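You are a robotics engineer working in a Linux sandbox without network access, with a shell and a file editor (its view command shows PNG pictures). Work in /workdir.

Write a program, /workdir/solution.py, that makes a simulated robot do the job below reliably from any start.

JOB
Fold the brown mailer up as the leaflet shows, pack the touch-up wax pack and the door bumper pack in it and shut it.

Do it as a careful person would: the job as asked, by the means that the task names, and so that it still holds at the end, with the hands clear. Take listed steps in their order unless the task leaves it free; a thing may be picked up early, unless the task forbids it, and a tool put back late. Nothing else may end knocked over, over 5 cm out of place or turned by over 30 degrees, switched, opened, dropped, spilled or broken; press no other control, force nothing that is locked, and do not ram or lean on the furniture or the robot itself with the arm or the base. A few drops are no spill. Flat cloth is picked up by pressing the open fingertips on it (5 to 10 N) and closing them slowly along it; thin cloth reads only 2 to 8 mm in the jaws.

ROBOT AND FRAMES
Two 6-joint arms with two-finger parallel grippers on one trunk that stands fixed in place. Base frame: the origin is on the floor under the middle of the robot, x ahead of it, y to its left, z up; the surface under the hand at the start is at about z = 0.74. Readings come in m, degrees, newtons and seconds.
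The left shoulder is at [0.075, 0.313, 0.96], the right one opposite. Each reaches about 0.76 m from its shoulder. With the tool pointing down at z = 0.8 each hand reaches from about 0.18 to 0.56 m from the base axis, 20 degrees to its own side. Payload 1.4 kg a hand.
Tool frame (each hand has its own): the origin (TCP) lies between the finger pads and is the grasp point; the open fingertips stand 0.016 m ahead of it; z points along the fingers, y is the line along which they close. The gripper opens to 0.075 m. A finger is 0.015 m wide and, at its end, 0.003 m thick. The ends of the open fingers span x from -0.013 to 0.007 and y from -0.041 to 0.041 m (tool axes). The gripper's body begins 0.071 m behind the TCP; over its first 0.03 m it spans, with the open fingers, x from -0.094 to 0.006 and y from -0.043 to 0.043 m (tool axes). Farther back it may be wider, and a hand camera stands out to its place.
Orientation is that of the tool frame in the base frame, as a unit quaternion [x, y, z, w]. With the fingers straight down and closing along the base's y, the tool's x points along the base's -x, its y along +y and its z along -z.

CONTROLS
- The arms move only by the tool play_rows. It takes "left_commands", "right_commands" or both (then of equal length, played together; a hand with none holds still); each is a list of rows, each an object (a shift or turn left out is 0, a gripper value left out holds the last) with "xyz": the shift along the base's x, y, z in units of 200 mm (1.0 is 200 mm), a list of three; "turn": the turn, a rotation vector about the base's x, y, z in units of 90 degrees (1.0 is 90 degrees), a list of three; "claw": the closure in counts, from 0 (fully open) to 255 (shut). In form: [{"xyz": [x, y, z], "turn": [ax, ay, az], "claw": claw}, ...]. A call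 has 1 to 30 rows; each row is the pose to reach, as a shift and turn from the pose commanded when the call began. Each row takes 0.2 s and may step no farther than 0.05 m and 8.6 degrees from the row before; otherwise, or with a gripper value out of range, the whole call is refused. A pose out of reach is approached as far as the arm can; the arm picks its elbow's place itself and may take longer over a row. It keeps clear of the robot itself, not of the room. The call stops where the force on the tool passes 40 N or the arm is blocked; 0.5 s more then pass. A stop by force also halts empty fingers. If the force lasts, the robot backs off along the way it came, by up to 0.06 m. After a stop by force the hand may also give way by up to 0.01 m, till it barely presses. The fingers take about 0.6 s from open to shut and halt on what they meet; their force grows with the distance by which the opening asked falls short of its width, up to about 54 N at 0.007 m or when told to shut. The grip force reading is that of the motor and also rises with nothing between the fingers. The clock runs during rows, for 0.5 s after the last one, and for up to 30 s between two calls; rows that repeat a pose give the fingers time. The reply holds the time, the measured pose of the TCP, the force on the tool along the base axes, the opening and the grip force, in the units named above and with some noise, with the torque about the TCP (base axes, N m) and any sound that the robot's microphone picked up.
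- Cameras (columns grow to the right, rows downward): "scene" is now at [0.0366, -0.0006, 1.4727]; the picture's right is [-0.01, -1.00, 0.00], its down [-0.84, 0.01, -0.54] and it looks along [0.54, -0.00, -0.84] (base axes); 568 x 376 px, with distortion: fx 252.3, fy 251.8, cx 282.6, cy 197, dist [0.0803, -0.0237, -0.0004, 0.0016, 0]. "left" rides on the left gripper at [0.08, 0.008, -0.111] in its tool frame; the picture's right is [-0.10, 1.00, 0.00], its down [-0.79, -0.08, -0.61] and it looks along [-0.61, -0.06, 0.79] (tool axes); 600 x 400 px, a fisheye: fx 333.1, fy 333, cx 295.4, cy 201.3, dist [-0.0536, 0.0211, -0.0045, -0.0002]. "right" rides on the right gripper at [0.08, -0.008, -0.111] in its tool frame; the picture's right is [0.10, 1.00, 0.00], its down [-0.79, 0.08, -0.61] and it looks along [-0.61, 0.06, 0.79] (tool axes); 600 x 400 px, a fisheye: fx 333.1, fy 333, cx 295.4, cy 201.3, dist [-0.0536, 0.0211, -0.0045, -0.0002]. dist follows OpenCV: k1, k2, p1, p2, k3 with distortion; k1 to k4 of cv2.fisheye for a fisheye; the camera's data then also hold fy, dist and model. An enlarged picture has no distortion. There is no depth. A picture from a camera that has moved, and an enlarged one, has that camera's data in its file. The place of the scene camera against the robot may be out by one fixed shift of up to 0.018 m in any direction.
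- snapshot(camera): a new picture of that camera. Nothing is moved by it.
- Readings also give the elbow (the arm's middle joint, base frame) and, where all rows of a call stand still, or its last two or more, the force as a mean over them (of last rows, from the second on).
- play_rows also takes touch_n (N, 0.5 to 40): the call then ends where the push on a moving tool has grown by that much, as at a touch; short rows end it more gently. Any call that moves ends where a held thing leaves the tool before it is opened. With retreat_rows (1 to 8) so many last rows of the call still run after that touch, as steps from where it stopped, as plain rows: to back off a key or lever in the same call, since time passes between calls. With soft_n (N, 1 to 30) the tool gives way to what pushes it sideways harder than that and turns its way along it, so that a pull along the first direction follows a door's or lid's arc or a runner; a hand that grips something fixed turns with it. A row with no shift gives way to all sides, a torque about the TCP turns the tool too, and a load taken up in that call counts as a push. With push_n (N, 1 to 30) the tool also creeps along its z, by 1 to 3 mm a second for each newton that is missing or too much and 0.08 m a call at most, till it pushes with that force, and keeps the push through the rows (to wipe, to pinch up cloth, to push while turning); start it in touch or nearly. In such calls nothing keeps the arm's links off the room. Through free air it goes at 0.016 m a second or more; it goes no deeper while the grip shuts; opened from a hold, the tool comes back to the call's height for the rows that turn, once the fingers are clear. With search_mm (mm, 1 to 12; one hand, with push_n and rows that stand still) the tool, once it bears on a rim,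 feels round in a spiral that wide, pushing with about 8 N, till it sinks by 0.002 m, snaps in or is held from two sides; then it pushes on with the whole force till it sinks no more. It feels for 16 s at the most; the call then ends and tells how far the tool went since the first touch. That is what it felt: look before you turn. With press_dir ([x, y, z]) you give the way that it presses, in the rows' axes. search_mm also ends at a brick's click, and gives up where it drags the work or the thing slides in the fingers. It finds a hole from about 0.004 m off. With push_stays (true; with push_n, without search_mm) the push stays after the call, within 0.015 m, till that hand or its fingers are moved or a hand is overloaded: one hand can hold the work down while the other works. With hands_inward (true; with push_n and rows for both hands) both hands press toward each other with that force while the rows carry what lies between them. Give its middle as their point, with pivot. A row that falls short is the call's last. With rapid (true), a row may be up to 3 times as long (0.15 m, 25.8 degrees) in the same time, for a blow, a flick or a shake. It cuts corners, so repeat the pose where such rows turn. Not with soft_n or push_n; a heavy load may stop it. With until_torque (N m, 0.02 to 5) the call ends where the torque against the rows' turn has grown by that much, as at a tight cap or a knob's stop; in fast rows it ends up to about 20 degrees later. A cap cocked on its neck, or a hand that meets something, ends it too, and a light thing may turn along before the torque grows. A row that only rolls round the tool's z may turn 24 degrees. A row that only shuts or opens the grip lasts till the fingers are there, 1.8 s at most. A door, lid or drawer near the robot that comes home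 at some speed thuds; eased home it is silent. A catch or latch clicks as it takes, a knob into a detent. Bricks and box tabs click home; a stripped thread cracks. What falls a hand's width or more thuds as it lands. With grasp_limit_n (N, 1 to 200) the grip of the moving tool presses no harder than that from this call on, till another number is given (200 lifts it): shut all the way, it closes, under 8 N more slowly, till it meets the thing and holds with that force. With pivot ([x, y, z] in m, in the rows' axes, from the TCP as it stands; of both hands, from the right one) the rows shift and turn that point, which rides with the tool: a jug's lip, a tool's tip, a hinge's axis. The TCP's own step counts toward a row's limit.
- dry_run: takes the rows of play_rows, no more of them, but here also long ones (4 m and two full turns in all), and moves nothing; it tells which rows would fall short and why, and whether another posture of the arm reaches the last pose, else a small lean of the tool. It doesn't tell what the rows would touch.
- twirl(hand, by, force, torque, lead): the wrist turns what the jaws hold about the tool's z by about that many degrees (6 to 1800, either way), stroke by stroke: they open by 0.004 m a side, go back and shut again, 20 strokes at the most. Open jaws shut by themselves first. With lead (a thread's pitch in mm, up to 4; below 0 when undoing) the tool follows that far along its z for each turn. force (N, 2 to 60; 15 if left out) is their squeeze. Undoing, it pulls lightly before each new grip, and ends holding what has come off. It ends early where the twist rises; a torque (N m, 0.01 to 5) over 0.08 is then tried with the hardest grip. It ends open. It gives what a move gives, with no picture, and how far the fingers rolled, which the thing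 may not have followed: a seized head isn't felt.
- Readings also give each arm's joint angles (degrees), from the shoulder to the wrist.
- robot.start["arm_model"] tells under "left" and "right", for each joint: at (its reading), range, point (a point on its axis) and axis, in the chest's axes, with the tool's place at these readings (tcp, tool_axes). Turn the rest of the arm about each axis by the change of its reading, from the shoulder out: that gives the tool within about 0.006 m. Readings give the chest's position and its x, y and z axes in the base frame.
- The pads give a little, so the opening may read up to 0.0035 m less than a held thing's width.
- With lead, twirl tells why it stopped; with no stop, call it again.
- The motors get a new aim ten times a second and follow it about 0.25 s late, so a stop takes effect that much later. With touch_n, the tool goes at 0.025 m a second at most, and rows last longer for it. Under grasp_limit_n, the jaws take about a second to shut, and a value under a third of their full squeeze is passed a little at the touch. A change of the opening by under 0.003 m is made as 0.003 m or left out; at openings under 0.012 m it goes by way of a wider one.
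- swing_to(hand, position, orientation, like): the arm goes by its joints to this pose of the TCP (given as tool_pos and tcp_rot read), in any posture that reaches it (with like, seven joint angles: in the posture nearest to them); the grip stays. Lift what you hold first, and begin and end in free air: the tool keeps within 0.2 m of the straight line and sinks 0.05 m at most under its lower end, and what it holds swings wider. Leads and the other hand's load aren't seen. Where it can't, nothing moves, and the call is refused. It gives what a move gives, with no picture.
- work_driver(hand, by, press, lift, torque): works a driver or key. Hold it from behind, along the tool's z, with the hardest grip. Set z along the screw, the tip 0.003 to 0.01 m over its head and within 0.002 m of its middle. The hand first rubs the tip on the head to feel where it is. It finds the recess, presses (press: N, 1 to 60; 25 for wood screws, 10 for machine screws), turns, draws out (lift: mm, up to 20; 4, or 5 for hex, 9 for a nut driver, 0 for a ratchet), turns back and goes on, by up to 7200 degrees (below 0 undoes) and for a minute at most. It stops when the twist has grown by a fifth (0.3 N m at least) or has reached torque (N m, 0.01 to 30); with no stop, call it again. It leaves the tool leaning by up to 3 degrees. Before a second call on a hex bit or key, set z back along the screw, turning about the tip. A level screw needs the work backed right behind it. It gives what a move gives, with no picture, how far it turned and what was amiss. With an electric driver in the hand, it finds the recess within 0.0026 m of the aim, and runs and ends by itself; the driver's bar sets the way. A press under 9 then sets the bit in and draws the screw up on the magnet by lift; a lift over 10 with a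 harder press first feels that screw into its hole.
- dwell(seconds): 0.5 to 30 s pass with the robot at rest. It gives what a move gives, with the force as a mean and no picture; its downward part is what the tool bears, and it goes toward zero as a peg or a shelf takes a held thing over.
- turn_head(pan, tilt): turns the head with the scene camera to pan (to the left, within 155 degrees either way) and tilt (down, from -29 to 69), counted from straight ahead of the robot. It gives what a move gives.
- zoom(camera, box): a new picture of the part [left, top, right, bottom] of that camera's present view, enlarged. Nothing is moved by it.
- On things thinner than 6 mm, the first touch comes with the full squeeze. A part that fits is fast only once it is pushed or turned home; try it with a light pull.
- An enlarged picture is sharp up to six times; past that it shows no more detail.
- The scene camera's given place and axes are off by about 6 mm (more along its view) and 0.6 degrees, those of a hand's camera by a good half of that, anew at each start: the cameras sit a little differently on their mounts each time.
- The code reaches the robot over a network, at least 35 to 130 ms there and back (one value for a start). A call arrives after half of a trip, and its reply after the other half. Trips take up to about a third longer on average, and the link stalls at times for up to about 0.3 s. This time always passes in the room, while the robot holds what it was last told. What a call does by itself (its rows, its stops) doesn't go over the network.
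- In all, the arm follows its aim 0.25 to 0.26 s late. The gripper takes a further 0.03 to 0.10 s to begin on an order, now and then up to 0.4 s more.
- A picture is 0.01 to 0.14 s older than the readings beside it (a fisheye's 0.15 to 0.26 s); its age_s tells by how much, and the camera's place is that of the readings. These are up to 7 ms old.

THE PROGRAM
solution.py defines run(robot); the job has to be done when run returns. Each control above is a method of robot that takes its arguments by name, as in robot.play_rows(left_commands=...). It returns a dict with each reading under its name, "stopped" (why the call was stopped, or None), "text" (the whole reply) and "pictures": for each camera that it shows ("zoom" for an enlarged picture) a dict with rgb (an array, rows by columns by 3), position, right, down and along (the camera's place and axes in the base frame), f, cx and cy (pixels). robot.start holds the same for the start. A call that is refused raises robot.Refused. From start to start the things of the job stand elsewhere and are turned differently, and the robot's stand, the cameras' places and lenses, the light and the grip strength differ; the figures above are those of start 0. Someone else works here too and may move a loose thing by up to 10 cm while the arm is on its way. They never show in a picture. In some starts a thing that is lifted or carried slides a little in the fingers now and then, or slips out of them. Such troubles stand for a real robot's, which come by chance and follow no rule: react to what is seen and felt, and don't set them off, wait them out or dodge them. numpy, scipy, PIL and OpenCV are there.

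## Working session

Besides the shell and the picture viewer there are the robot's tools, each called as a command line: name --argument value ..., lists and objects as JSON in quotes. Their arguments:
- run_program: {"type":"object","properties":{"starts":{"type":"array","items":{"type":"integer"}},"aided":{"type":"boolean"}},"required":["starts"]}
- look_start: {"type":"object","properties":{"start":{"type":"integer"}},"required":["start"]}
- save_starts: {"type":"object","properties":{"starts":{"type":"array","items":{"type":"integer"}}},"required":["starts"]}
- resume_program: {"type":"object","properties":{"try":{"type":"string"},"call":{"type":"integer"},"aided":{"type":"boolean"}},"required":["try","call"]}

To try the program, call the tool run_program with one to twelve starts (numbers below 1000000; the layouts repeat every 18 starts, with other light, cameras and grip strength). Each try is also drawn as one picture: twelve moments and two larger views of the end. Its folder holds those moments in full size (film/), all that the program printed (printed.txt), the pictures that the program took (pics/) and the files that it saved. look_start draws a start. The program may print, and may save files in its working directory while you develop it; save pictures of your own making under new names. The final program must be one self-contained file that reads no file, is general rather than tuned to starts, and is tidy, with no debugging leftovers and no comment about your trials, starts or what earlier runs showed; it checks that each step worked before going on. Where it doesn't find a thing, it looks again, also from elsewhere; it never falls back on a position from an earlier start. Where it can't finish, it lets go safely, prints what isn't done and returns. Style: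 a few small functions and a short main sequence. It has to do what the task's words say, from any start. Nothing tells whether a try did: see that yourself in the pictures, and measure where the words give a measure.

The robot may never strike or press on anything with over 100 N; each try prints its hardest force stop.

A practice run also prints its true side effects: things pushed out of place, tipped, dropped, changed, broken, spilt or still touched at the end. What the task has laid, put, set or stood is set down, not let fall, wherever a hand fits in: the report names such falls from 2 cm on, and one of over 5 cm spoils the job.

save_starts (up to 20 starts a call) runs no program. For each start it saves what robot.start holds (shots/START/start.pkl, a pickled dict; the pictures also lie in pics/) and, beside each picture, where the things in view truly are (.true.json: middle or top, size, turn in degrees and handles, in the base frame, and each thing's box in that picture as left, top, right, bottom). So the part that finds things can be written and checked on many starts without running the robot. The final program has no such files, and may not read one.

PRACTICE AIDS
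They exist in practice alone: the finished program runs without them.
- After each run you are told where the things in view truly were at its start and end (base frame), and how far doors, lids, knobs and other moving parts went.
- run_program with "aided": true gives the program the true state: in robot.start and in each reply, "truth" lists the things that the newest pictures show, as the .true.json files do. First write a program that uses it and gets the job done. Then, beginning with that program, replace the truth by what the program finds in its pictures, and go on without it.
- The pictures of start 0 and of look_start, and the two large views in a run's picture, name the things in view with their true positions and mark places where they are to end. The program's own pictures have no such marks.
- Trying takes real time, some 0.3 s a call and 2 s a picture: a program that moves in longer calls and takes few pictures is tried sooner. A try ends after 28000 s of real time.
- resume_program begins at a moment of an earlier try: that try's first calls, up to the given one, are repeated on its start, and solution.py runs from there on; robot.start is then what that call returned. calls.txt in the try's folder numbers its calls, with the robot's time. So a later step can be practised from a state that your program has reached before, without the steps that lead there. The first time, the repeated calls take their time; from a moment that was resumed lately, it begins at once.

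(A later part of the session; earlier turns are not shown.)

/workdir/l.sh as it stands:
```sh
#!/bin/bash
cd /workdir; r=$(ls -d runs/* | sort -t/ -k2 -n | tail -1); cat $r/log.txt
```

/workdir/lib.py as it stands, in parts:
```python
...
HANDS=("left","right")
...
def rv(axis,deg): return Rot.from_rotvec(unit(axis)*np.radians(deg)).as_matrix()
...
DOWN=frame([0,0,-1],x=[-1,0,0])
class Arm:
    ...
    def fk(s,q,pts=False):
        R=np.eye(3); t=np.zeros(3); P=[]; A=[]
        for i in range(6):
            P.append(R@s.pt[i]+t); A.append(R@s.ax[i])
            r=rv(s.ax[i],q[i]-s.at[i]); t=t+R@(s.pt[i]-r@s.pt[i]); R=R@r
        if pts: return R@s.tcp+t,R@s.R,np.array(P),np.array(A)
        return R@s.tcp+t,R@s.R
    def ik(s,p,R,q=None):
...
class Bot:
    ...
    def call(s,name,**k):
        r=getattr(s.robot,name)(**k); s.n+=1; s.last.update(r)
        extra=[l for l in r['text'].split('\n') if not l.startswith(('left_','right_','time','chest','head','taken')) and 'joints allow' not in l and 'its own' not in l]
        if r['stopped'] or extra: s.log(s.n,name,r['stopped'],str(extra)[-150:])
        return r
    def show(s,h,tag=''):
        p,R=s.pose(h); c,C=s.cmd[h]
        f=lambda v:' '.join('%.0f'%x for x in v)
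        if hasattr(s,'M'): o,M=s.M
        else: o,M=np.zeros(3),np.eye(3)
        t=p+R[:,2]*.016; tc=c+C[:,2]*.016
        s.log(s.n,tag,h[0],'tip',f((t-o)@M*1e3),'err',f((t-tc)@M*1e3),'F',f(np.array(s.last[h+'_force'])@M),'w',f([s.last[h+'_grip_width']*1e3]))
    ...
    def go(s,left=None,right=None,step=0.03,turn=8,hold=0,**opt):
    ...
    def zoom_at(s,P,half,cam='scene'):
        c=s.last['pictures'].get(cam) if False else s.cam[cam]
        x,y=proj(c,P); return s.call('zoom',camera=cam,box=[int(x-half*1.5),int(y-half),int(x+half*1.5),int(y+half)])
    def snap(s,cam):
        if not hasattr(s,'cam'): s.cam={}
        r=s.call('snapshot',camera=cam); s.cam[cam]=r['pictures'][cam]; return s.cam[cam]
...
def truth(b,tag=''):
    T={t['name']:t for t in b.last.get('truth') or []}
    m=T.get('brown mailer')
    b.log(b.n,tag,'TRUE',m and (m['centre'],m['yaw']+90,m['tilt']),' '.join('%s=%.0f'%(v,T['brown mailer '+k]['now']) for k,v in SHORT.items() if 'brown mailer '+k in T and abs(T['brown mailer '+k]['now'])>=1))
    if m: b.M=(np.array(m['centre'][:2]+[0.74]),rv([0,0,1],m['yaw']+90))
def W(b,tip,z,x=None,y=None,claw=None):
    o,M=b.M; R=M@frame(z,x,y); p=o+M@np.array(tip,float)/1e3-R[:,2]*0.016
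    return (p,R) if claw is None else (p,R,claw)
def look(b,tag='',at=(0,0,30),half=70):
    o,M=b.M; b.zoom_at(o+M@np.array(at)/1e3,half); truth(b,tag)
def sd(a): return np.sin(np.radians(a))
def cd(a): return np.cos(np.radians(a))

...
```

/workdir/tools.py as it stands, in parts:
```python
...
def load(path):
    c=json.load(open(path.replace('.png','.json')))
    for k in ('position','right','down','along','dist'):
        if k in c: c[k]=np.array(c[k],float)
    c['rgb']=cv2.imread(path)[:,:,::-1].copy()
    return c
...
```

run_program --starts '[4]' --aided true

```text
start 4: the program ran to its end; ended at 121 s after 79 calls; force stops 0; side effects: none; picture: runs/008_start4/film.png
truly, at the start (base frame, m): brown mailer middle [0.346, 0.018, 0.741], turned -85.0 degrees; touch-up wax pack middle [0.447, 0.283, 0.749], turned -163.0 degrees; brown mailer inside top [0.35, 0.018, 0.743], turned -85.0 degrees; door bumper pack middle [0.393, -0.366, 0.749], turned 134.0 degrees; brown mailer right outer wall middle [0.357, -0.106, 0.741], turned to -0.0 degrees (shut 90.0, open 0.0); brown mailer right front ear middle [0.27, -0.104, 0.741], turned to -0.0 degrees (shut 90.0, open 0.0); brown mailer right wall top middle [0.36, -0.141, 0.741], turned to 0.0 degrees (shut 90.0, open 0.0); brown mailer right inner wall middle [0.363, -0.175, 0.741], turned to 0.0 degrees (shut 90.0, open 0.0); brown mailer right back ear middle [0.442, -0.089, 0.741], turned to 0.0 degrees (shut 90.0, open 0.0); brown mailer front wall middle [0.259, 0.011, 0.741], turned to 0.0 degrees (shut 90.0, open 0.0); brown mailer back wall middle [0.434, 0.026, 0.741], turned to -0.0 degrees (shut 90.0, open 0.0); brown mailer right lid wing middle [0.529,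 -0.072, 0.741], turned to 0.0 degrees (shut 90.0, open 0.0); brown mailer left front ear middle [0.25, 0.125, 0.741], turned to -0.0 degrees (shut 90.0, open 0.0); brown mailer lid middle [0.52, 0.033, 0.741], turned to -0.0 degrees (shut 90.0, open 0.0); brown mailer left outer wall middle [0.336, 0.143, 0.741], turned to -0.0 degrees (shut 90.0, open 0.0); black bar pull middle [0.481, 0.7, 0.825], turned -95.0 degrees
truly, at the end (base frame, m): brown mailer middle [0.348, 0.013, 0.742], turned -85.0 degrees; touch-up wax pack middle [0.447, 0.283, 0.749], turned -163.0 degrees; brown mailer inside top [0.352, 0.013, 0.743], turned -85.0 degrees; door bumper pack middle [0.393, -0.366, 0.749], turned 134.0 degrees; brown mailer left inner wall middle [0.331, 0.206, 0.742], turned to -0.0 degrees (shut 90.0, open 0.0); brown mailer left wall top middle [0.334, 0.172, 0.742], turned to -0.0 degrees (shut 90.0, open 0.0); brown mailer right inner wall middle [0.357, -0.085, 0.84], turned to 18.1 degrees (shut 90.0, open 0.0); brown mailer right wall top middle [0.358, -0.092, 0.807], turned to 5.4 degrees (shut 90.0, open 0.0); brown mailer left outer wall middle [0.337, 0.138, 0.742], turned to 0.0 degrees (shut 90.0, open 0.0); brown mailer left back ear middle [0.424, 0.135, 0.742], turned to 0.0 degrees (shut 90.0, open 0.0); brown mailer right outer wall middle [0.357, -0.086, 0.773], turned to 79.6 degrees (shut 90.0, open 0.0); brown mailer left front ear middle [0.252, 0.12, 0.742], turned to 0.0 degrees (shut 90.0, open 0.0); brown mailer right front ear middle [0.273, -0.109, 0.742], turned to 0.0 degrees (shut 90.0, open 0.0); brown mailer right back ear middle [0.445, -0.093, 0.742], turned to 0.0 degrees (shut 90.0, open 0.0); brown mailer left lid wing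 middle [0.513, 0.134, 0.742], turned to 0.0 degrees (shut 90.0, open 0.0); brown mailer back wall middle [0.436, 0.021, 0.742], turned to 0.0 degrees (shut 90.0, open 0.0)
truly, parts that move: brown mailer right outer wall turns from 90 (shut) to 0 (open) degrees: -0 at the start, -0 to 141.8 on the way, 79.6 at the end; brown mailer right front ear turns from 90 (shut) to 0 (open) degrees: -0 at the start, -0 to -0 on the way, 0 at the end; brown mailer right wall top turns from 90 (shut) to 0 (open) degrees: 0 at the start, 0 to 11.1 on the way, 5.4 at the end; brown mailer right inner wall turns from 90 (shut) to 0 (open) degrees: 0 at the start, 0 to 30 on the way, 18.1 at the end; brown mailer right back ear turns from 90 (shut) to 0 (open) degrees: 0 at the start, 0 to 0 on the way, 0 at the end; brown mailer front wall turns from 90 (shut) to 0 (open) degrees: 0 at the start, 0 to 0 on the way, 0 at the end; brown mailer back wall turns from 90 (shut) to 0 (open) degrees: -0 at the start, -0 to -0 on the way, 0 at the end; brown mailer right lid wing turns from 90 (shut) to 0 (open) degrees: 0 at the start, 0 to 0 on the way, 0 at the end
```

```bash
cd /workdir; python3 tools.py last 4 360 1:; ./l.sh
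```

```text
runs/008_start4 16
1  TRUE ([0.346, 0.018, 0.741], 5.0, 0) 
6 lift TRUE ([0.348, 0.013, 0.741], 5.0, 0) rt=2 ri=16
8 off TRUE ([0.348, 0.013, 0.741], 5.0, 0) rt=2 ri=16
9  r tip 2 -244 8 err 2 -4 4 F 0 -1 2 w 0
10  r tip 5 -176 4 err 5 -11 -2 F 4 -7 2 w 0
11 under TRUE ([0.348, 0.012, 0.741], 5.0, 0) ro=6 rt=11 ri=30
12  r tip -0 -139 27 err -0 -10 -9 F 2 -4 -2 w 0
13 45 TRUE ([0.348, 0.012, 0.741], 5.0, 0) ro=35 rt=8 ri=22
14  r tip -0 -123 41 err -0 -14 -4 F 1 -7 3 w 0
15 70 TRUE ([0.348, 0.012, 0.741], 5.0, 0) ro=53 ri=11
17 off TRUE ([0.349, 0.012, 0.741], 5.0, 0) ro=30 rt=10 ri=28
18  r tip -0 -102 39 err -0 -9 -9 F 4 -4 -1 w 0
19 90 TRUE ([0.349, 0.012, 0.741], 5.0, 0) ro=79 rt=3 ri=15
21 off TRUE ([0.349, 0.012, 0.741], 5.0, 0) ro=35 rt=8 ri=25
22  r tip 1 -81 44 err 1 -5 -1 F -0 -3 1 w 0
23 110 TRUE ([0.349, 0.012, 0.741], 5.0, 0) ro=109 rt=5 ri=18
25 off TRUE ([0.349, 0.012, 0.741], 5.0, 0) ro=53 rt=5 ri=18
26  r tip 1 -67 39 err 1 -5 2 F -0 -3 3 w 0
27 130 TRUE ([0.349, 0.012, 0.741], 5.0, 0) ro=128 rt=5 ri=18
29 off TRUE ([0.349, 0.012, 0.741], 5.0, 0) ro=64 rt=5 ri=18
30  r tip 1 -58 33 err 1 -7 9 F -3 -6 7 w 0
31 150 TRUE ([0.349, 0.012, 0.741], 5.0, 0) ro=141 rt=5 ri=18
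33 off TRUE ([0.349, 0.012, 0.741], 5.0, 0) ro=74 rt=5 ri=18
34  r tip 2 -57 32 err 2 -11 19 F -6 -12 12 w 0
35 165 TRUE ([0.349, 0.012, 0.741], 5.0, 0) ro=142 rt=5 ri=18
37 off TRUE ([0.349, 0.012, 0.741], 5.0, 0) ro=80 rt=5 ri=18
```

View /workdir/tmp/a.png

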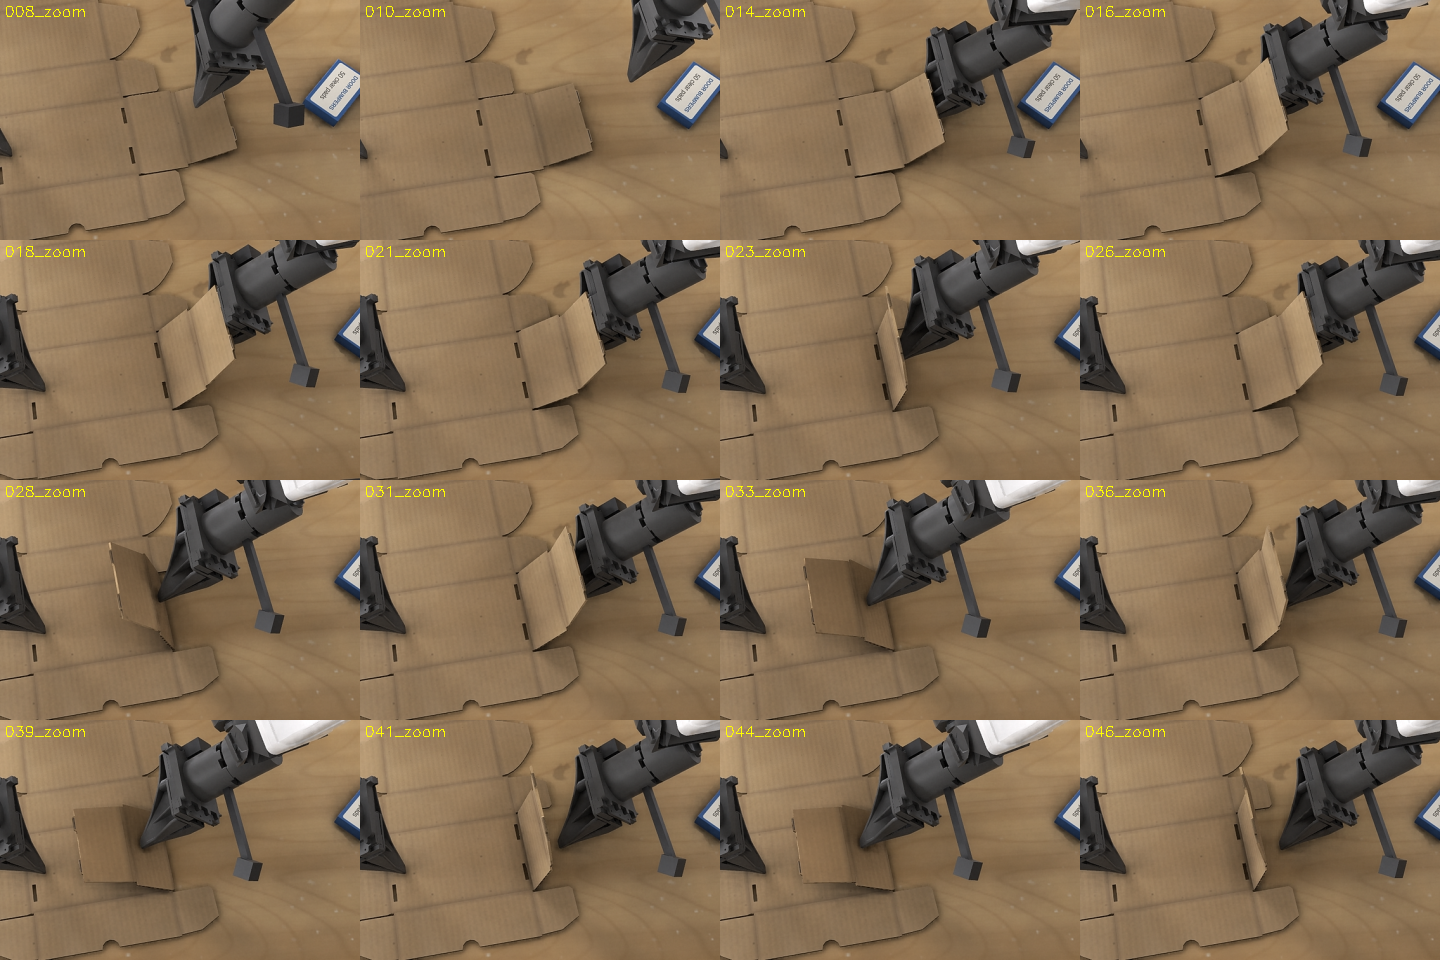

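```bash
cd /workdir
cat > fitj.py <<'E'
from lib import *
import sys,glob
am,rec=pickle.load(open(glob.glob('runs/%s*/rec.pkl'%sys.argv[1])[0],'rb'))
np.set_printoptions(precision=2,suppress=True,linewidth=150)
for h in HANDS:
    A=Arm(am[h]); X=[];Y=[]; fe=[]
    for c in rec[-39:]:
        if c['short'] or h not in c['rows']: continue
        r=c['r']; q=np.array(r[h+'_joint angles'])[[0,1,3,4,5,6]]
        p=np.array(r[h+'_tool_pos']);R=Rot.from_quat(r[h+'_tcp_rot']).as_matrix()
        fe.append((A.fk(q)[0]-p)*1e3)
        qm=A.ik(p,R,q)[0]; rr=c['rows'][h]
        if len(rr)<2: continue
        qc=A.ik(*rr[-1][:2],q)[0]; qp=A.ik(*rr[-2][:2],q)[0]
        X.append(qc-qp); Y.append(qm-qc)
    X=np.array(X);Y=np.array(Y); print(h,len(X),'fk err',np.abs(fe).max(0))
    for j in range(6):
        m=abs(X[:,j])>0.6
        D=np.c_[np.ones(m.sum()),-np.sign(X[m,j])]; w=np.linalg.lstsq(D,Y[m,j],rcond=None)[0]
        print(j,m.sum(),'sag,band',w,'res',np.std(Y[m,j]-D@w).round(2))
E
python3 fitj.py 008; grep -n "" runs/008*/calls.txt | sed -n 32,38p
cat > e.py <<'E'
def main(b):
    b.M=(np.array([.349,.012,.74]),rv([0,0,1],5)); b.snap('scene'); truth(b)
    X=[-1,0,0]
    R=lambda v,h,t=25: W(b,(0,v,h),[0,sd(t),-cd(t)],X,claw=255)
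    P=lambda a,r,t: R(-93-r*cd(a),r*sd(a),t)
    b.cmd['right']=P(165,48,50)[:2]
    for top,wait in ((165,0),(165,3),(165,10),(165,30),(165,30),(165,30)):
        b.go(right=[P(a,48,50) for a in range(50,top+1,5)] if wait else P(165,48,50),step=.01); b.show('right')
        if wait: b.call('dwell',seconds=wait)
        look(b,wait,(0,-100,30),50)
        b.go(right=[P(a,48,50) for a in range(top,34,-10)],step=.02); look(b,'off',(0,-100,30),50)
    for k in range(3):
        b.call('dwell',seconds=30); look(b,'later',(0,-100,30),50)
E
cat lib.py e.py > solution.py
```

```text
left 39 fk err [0.49 0.38 0.45]
0 31 sag,band [-0.01  0.29] res 0.2
1 33 sag,band [-0.09  0.57] res 0.27
2 36 sag,band [-0.    0.59] res 0.34
3 33 sag,band [0.09 0.4 ] res 0.29
4 36 sag,band [0.16 0.43] res 0.15
5 34 sag,band [-0.03  0.39] res 0.26
right 39 fk err [0.46 0.48 0.5 ]
0 36 sag,band [0.07 0.29] res 0.16
1 35 sag,band [-0.01  0.73] res 0.24
2 38 sag,band [0.06 0.56] res 0.31
3 36 sag,band [0.03 0.49] res 0.23
4 34 sag,band [0.06 0.41] res 0.17
5 39 sag,band [0.11 0.44] res 0.21
32:32 50.1 s play_rows
33:33 50.2 s zoom
34:34 56.0 s play_rows
35:35 56.0 s zoom
36:36 59.8 s play_rows
37:37 59.8 s zoom
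38:38 61.4 s play_rows
```

resume_program --try "008_start4" --call 34 --aided true

```text
start 4: the program ran to its end; ended at 303 s after 36 calls; force stops 0; side effects: care box is still touched; picture: runs/009_start4/film.png
truly, at the start (base frame, m): brown mailer middle [0.346, 0.018, 0.741], turned -85.0 degrees; touch-up wax pack middle [0.447, 0.283, 0.749], turned -163.0 degrees; brown mailer inside top [0.35, 0.018, 0.743], turned -85.0 degrees; door bumper pack middle [0.393, -0.366, 0.749], turned 134.0 degrees; brown mailer right outer wall middle [0.357, -0.106, 0.741], turned to -0.0 degrees (shut 90.0, open 0.0); brown mailer right front ear middle [0.27, -0.104, 0.741], turned to -0.0 degrees (shut 90.0, open 0.0); brown mailer right wall top middle [0.36, -0.141, 0.741], turned to 0.0 degrees (shut 90.0, open 0.0); brown mailer right inner wall middle [0.363, -0.175, 0.741], turned to 0.0 degrees (shut 90.0, open 0.0); brown mailer right back ear middle [0.442, -0.089, 0.741], turned to 0.0 degrees (shut 90.0, open 0.0); brown mailer front wall middle [0.259, 0.011, 0.741], turned to 0.0 degrees (shut 90.0, open 0.0); brown mailer back wall middle [0.434, 0.026, 0.741], turned to -0.0 degrees (shut 90.0, open 0.0); brown mailer right lid wing middle [0.529, -0.072, 0.741], turned to 0.0 degrees (shut 90.0, open 0.0); brown mailer left front ear middle [0.25, 0.125, 0.741], turned to -0.0 degrees (shut 90.0, open 0.0); brown mailer lid middle [0.52, 0.033, 0.741], turned to -0.0 degrees (shut 90.0, open 0.0); brown mailer left outer wall middle [0.336, 0.143, 0.741], turned to -0.0 degrees (shut 90.0, open 0.0); black bar pull middle [0.481, 0.7, 0.825], turned -95.0 degrees
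truly, at the end (base frame, m): brown mailer middle [0.35, 0.012, 0.741], turned -84.0 degrees; touch-up wax pack middle [0.447, 0.283, 0.749], turned -163.0 degrees; brown mailer inside top [0.354, 0.012, 0.743], turned -84.0 degrees; door bumper pack middle [0.393, -0.366, 0.749], turned 134.0 degrees; brown mailer right outer wall middle [0.359, -0.084, 0.773], turned to 84.6 degrees (shut 90.0, open 0.0); brown mailer left outer wall middle [0.338, 0.136, 0.741], turned to 0.0 degrees (shut 90.0, open 0.0); brown mailer right wall top middle [0.359, -0.087, 0.808], turned to 5.3 degrees (shut 90.0, open 0.0); brown mailer right inner wall middle [0.358, -0.078, 0.841], turned to 18.0 degrees (shut 90.0, open 0.0); brown mailer left wall top middle [0.334, 0.171, 0.741], turned to -0.0 degrees (shut 90.0, open 0.0); brown mailer left front ear middle [0.252, 0.118, 0.741], turned to 0.0 degrees (shut 90.0, open 0.0); brown mailer left back ear middle [0.425, 0.134, 0.742], turned to 0.0 degrees (shut 90.0, open 0.0); brown mailer right front ear middle [0.275, -0.111, 0.742], turned to -0.0 degrees (shut 90.0, open 0.0); brown mailer right back ear middle [0.447, -0.095, 0.742], turned to 0.0 degrees (shut 90.0, open 0.0); brown mailer left inner wall middle [0.331, 0.205, 0.741], turned to 0.0 degrees (shut 90.0, open 0.0); brown mailer front wall middle [0.262, 0.003, 0.741], turned to 0.0 degrees (shut 90.0, open 0.0); brown mailer back wall middle [0.438, 0.02, 0.741], turned to -0.0 degrees (shut 90.0, open 0.0)
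truly, parts that move: brown mailer right outer wall turns from 90 (shut) to 0 (open) degrees: -0 at the start, -0 to 141.8 on the way, 84.6 at the end; brown mailer right front ear turns from 90 (shut) to 0 (open) degrees: -0 at the start, -0 to -0 on the way, -0 at the end; brown mailer right wall top turns from 90 (shut) to 0 (open) degrees: 0 at the start, 0 to 11.1 on the way, 5.3 at the end; brown mailer right inner wall turns from 90 (shut) to 0 (open) degrees: 0 at the start, 0 to 30 on the way, 18 at the end; brown mailer right back ear turns from 90 (shut) to 0 (open) degrees: 0 at the start, 0 to 0 on the way, 0 at the end; brown mailer front wall turns from 90 (shut) to 0 (open) degrees: 0 at the start, 0 to 0 on the way, 0 at the end; brown mailer back wall turns from 90 (shut) to 0 (open) degrees: -0 at the start, -0 to -0 on the way, -0 at the end; brown mailer right lid wing turns from 90 (shut) to 0 (open) degrees: 0 at the start, 0 to 0 on the way, 0 at the end
```

```bash
cd /workdir; ./l.sh
```

```text
1  TRUE ([0.349, 0.012, 0.741], 5.0, 0) ro=142 rt=5 ri=18
2  r tip 2 -58 32 err 2 -11 20 F -6 -11 13 w 0
3 0 TRUE ([0.349, 0.012, 0.741], 5.0, 0) ro=142 rt=5 ri=18
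5 off TRUE ([0.349, 0.012, 0.741], 5.0, 0) ro=81 rt=5 ri=18
6  r tip 0 -58 32 err 0 -11 19 F -4 -12 12 w 0
8 3 TRUE ([0.349, 0.012, 0.741], 5.0, 0) ro=142 rt=5 ri=18
10 off TRUE ([0.349, 0.012, 0.741], 5.0, 0) ro=84 rt=5 ri=18
11  r tip 2 -57 33 err 2 -10 20 F -5 -11 12 w 0
13 10 TRUE ([0.349, 0.012, 0.741], 5.0, 0) ro=142 rt=5 ri=18
15 off TRUE ([0.349, 0.012, 0.741], 5.0, 0) ro=84 rt=5 ri=18
16  r tip 2 -57 32 err 2 -10 20 F -4 -11 13 w 0
18 30 TRUE ([0.349, 0.012, 0.741], 5.0, 0) ro=142 rt=5 ri=18
20 off TRUE ([0.349, 0.012, 0.741], 5.0, 0) ro=85 rt=5 ri=18
21  r tip 1 -57 32 err 1 -10 20 F -5 -11 13 w 0
23 30 TRUE ([0.349, 0.012, 0.741], 5.0, 0) ro=142 rt=5 ri=18
25 off TRUE ([0.349, 0.012, 0.741], 5.0, 0) ro=85 rt=5 ri=18
26  r tip 1 -57 33 err 1 -10 20 F -5 -12 11 w 0
28 30 TRUE ([0.35, 0.013, 0.741], 5.0, 0) ro=142 rt=5 ri=18
30 off TRUE ([0.35, 0.013, 0.741], 5.0, 0) ro=85 rt=5 ri=18
32 later TRUE ([0.35, 0.012, 0.741], 5.0, 0) ro=85 rt=5 ri=18
34 later TRUE ([0.35, 0.012, 0.741], 6.0, 0) ro=85 rt=5 ri=18
36 later TRUE ([0.35, 0.012, 0.741], 6.0, 0) ro=85 rt=5 ri=18
```

```bash
cd /workdir
cat > e.py <<'E'
def main(b):
    b.snap('scene'); truth(b); rng=np.random.default_rng(1); data=[]
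    park={'left':(np.array([.27,.42,.95]),DOWN,0),'right':(np.array([.27,-.42,.95]),DOWN,0)}
    b.go(**park); b.snap('scene'); data.append(('scene',b.zoom_at(b.M[0]+b.M[1]@[.06,0,0],75)['pictures']['zoom'],None))
    for h,s in (('left',1),('right',-1)):
        A=Arm(b.robot.start['arm_model'][h]); k=0
        while k<16:
            t=rng.uniform(0,55); ps=rng.uniform(-15,40)
            Y=rv([0,0,1],s*ps); z=Y@[0,-s*sd(t),-cd(t)]; x=rv(z,s*rng.uniform(-20,70))@Y@[-1,0,0]
            w=W(b,(rng.uniform(-70,40),s*rng.uniform(0,170),rng.uniform(70,130)),z,x,claw=0)
            q,e,m=A.ik(*w[:2])
            if e>1e-3 or m<5 or (w[0]+w[1]@[.08,0,-.11])[0]<.23 or (w[0]+w[1]@[-.044,0,-.2])[0]<.25: continue
            k+=1; r=b.go(**{h:w},hold=1); data.append((h,b.snap(h),{k:v for k,v in r.items() if k.startswith(h)},b.cmd[h]))
        b.go(**{h:park[h]})
    pickle.dump((data,b.M,b.robot.start['arm_model']),open('cal.pkl','wb'))
E
cat lib.py e.py > solution.py
```

```text
(no output)
```

run_program --starts '[15,11]' --aided true

```text
start 15: the program ran to its end; ended at 82 s after 70 calls; force stops 0; side effects: none; picture: runs/010_start15/film.png
truly, at the start (base frame, m): brown mailer middle [0.444, -0.122, 0.741], turned -93.0 degrees; touch-up wax pack middle [0.457, 0.304, 0.749], turned -124.0 degrees; brown mailer inside top [0.448, -0.122, 0.743], turned -93.0 degrees; door bumper pack middle [0.457, -0.43, 0.749], turned 15.0 degrees; brown mailer right inner wall middle [0.433, -0.315, 0.741], turned to 0.0 degrees (shut 90.0, open 0.0); brown mailer right front ear middle [0.351, -0.232, 0.741], turned to -0.0 degrees (shut 90.0, open 0.0); black bar pull middle [0.531, 0.7, 0.825], turned -95.0 degrees; brown mailer right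 wall top middle [0.435, -0.281, 0.741], turned to 0.0 degrees (shut 90.0, open 0.0); cabinet hinge carton middle [0.37, 0.78, 0.832], turned 180.0 degrees; brown mailer right outer wall middle [0.437, -0.246, 0.741], turned to -0.0 degrees (shut 90.0, open 0.0)
truly, at the end (base frame, m): brown mailer middle [0.444, -0.122, 0.741], turned -93.0 degrees; touch-up wax pack middle [0.457, 0.304, 0.749], turned -124.0 degrees; brown mailer inside top [0.448, -0.122, 0.743], turned -93.0 degrees; door bumper pack middle [0.457, -0.43, 0.749], turned 15.0 degrees; brown mailer right inner wall middle [0.433, -0.315, 0.741], turned to 0.0 degrees (shut 90.0, open 0.0); brown mailer right front ear middle [0.351, -0.232, 0.741], turned to -0.0 degrees (shut 90.0, open 0.0); brown mailer right wall top middle [0.435, -0.281, 0.741], turned to 0.0 degrees (shut 90.0, open 0.0); brown mailer right outer wall middle [0.437, -0.246, 0.741], turned to -0.0 degrees (shut 90.0, open 0.0); brown mailer right back ear middle [0.524, -0.241, 0.741], turned to 0.0 degrees (shut 90.0, open 0.0); brown mailer front wall middle [0.357, -0.117, 0.741], turned to 0.0 degrees (shut 90.0, open 0.0); cabinet hinge carton middle [0.37, 0.78, 0.832], turned 180.0 degrees; brown mailer right lid wing middle [0.613, -0.237, 0.741], turned to 0.0 degrees (shut 90.0, open 0.0); brown mailer back wall middle [0.532, -0.127, 0.741], turned to -0.0 degrees (shut 90.0, open 0.0); brown mailer left inner wall middle [0.455, 0.072, 0.741], turned to 0.0 degrees (shut 90.0, open 0.0)
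truly, parts that move: brown mailer right inner wall turns from 90 (shut) to 0 (open) degrees: 0 at the start, 0 to 0 on the way, 0 at the end; brown mailer right front ear turns from 90 (shut) to 0 (open) degrees: -0 at the start, -0 to -0 on the way, -0 at the end; brown mailer right wall top turns from 90 (shut) to 0 (open) degrees: 0 at the start, 0 to 0 on the way, 0 at the end; brown mailer right outer wall turns from 90 (shut) to 0 (open) degrees: -0 at the start, -0 to -0 on the way, -0 at the end; brown mailer right back ear turns from 90 (shut) to 0 (open) degrees: 0 at the start, 0 to 0 on the way, 0 at the end; brown mailer front wall turns from 90 (shut) to 0 (open) degrees: 0 at the start, 0 to 0 on the way, 0 at the end; brown mailer right lid wing turns from 90 (shut) to 0 (open) degrees: 0 at the start, 0 to 0 on the way, 0 at the end; brown mailer back wall turns from 90 (shut) to 0 (open) degrees: -0 at the start, -0 to -0 on the way, -0 at the end

start 11: the program ran to its end; ended at 78 s after 70 calls; force stops 0; side effects: none; picture: runs/010_start11/film.png
truly, at the start (base frame, m): brown mailer middle [0.404, -0.057, 0.741], turned -54.0 degrees; touch-up wax pack middle [0.473, 0.249, 0.749], turned 162.0 degrees; brown mailer inside top [0.407, -0.055, 0.743], turned -54.0 degrees; door bumper pack middle [0.513, -0.408, 0.749], turned 157.0 degrees; black bar pull middle [0.531, 0.65, 0.825], turned -95.0 degrees; cabinet hinge carton middle [0.37, 0.73, 0.832], turned 180.0 degrees; brown mailer right front ear middle [0.402, -0.201, 0.741], turned to -0.0 degrees (shut 90.0, open 0.0); brown mailer left lid wing middle [0.482, 0.131, 0.741], turned to 0.0 degrees (shut 90.0, open 0.0); brown mailer left inner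 wall middle [0.289, 0.099, 0.741], turned to 0.0 degrees (shut 90.0, open 0.0)
truly, at the end (base frame, m): brown mailer middle [0.404, -0.057, 0.741], turned -54.0 degrees; touch-up wax pack middle [0.473, 0.249, 0.749], turned 162.0 degrees; brown mailer inside top [0.407, -0.055, 0.743], turned -54.0 degrees; door bumper pack middle [0.513, -0.408, 0.749], turned 157.0 degrees; brown mailer right front ear middle [0.402, -0.201, 0.741], turned to -0.0 degrees (shut 90.0, open 0.0); cabinet hinge carton middle [0.37, 0.73, 0.832], turned 180.0 degrees; black bar pull middle [0.531, 0.65, 0.825], turned -95.0 degrees; brown mailer front wall middle [0.333, -0.109, 0.741], turned to 0.0 degrees (shut 90.0, open 0.0); brown mailer right inner wall middle [0.519, -0.214, 0.741], turned to 0.0 degrees (shut 90.0, open 0.0); brown mailer right wall top middle [0.499, -0.186, 0.741], turned to 0.0 degrees (shut 90.0, open 0.0); brown mailer right outer wall middle [0.478, -0.158, 0.741], turned to -0.0 degrees (shut 90.0, open 0.0); brown mailer left inner wall middle [0.289, 0.099, 0.741], turned to 0.0 degrees (shut 90.0, open 0.0); brown mailer left wall top middle [0.309, 0.071, 0.741], turned to 0.0 degrees (shut 90.0, open 0.0); brown mailer left lid wing middle [0.482, 0.131, 0.741], turned to 0.0 degrees (shut 90.0, open 0.0); brown mailer left back ear middle [0.405, 0.087, 0.741], turned to 0.0 degrees (shut 90.0, open 0.0); brown mailer left outer wall middle [0.33, 0.043, 0.741], turned to -0.0 degrees (shut 90.0, open 0.0)
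truly, parts that move: brown mailer right front ear turns from 90 (shut) to 0 (open) degrees: -0 at the start, -0 to -0 on the way, -0 at the end; brown mailer left lid wing turns from 90 (shut) to 0 (open) degrees: 0 at the start, 0 to 0 on the way, 0 at the end; brown mailer left inner wall turns from 90 (shut) to 0 (open) degrees: 0 at the start, 0 to 0 on the way, 0 at the end; brown mailer front wall turns from 90 (shut) to 0 (open) degrees: 0 at the start, 0 to 0 on the way, 0 at the end; brown mailer right inner wall turns from 90 (shut) to 0 (open) degrees: 0 at the start, 0 to 0 on the way, 0 at the end; brown mailer right wall top turns from 90 (shut) to 0 (open) degrees: 0 at the start, 0 to 0 on the way, 0 at the end; brown mailer right outer wall turns from 90 (shut) to 0 (open) degrees: -0 at the start, -0 to -0 on the way, -0 at the end; brown mailer left wall top turns from 90 (shut) to 0 (open) degrees: 0 at the start, 0 to 0 on the way, 0 at the end
```

```bash
cd /workdir; python3 tools.py last 4 360 2::3; ./l.sh
```

```text
runs/010_start11 11
1  TRUE ([0.444, -0.122, 0.741], -3.0, 0) 
```

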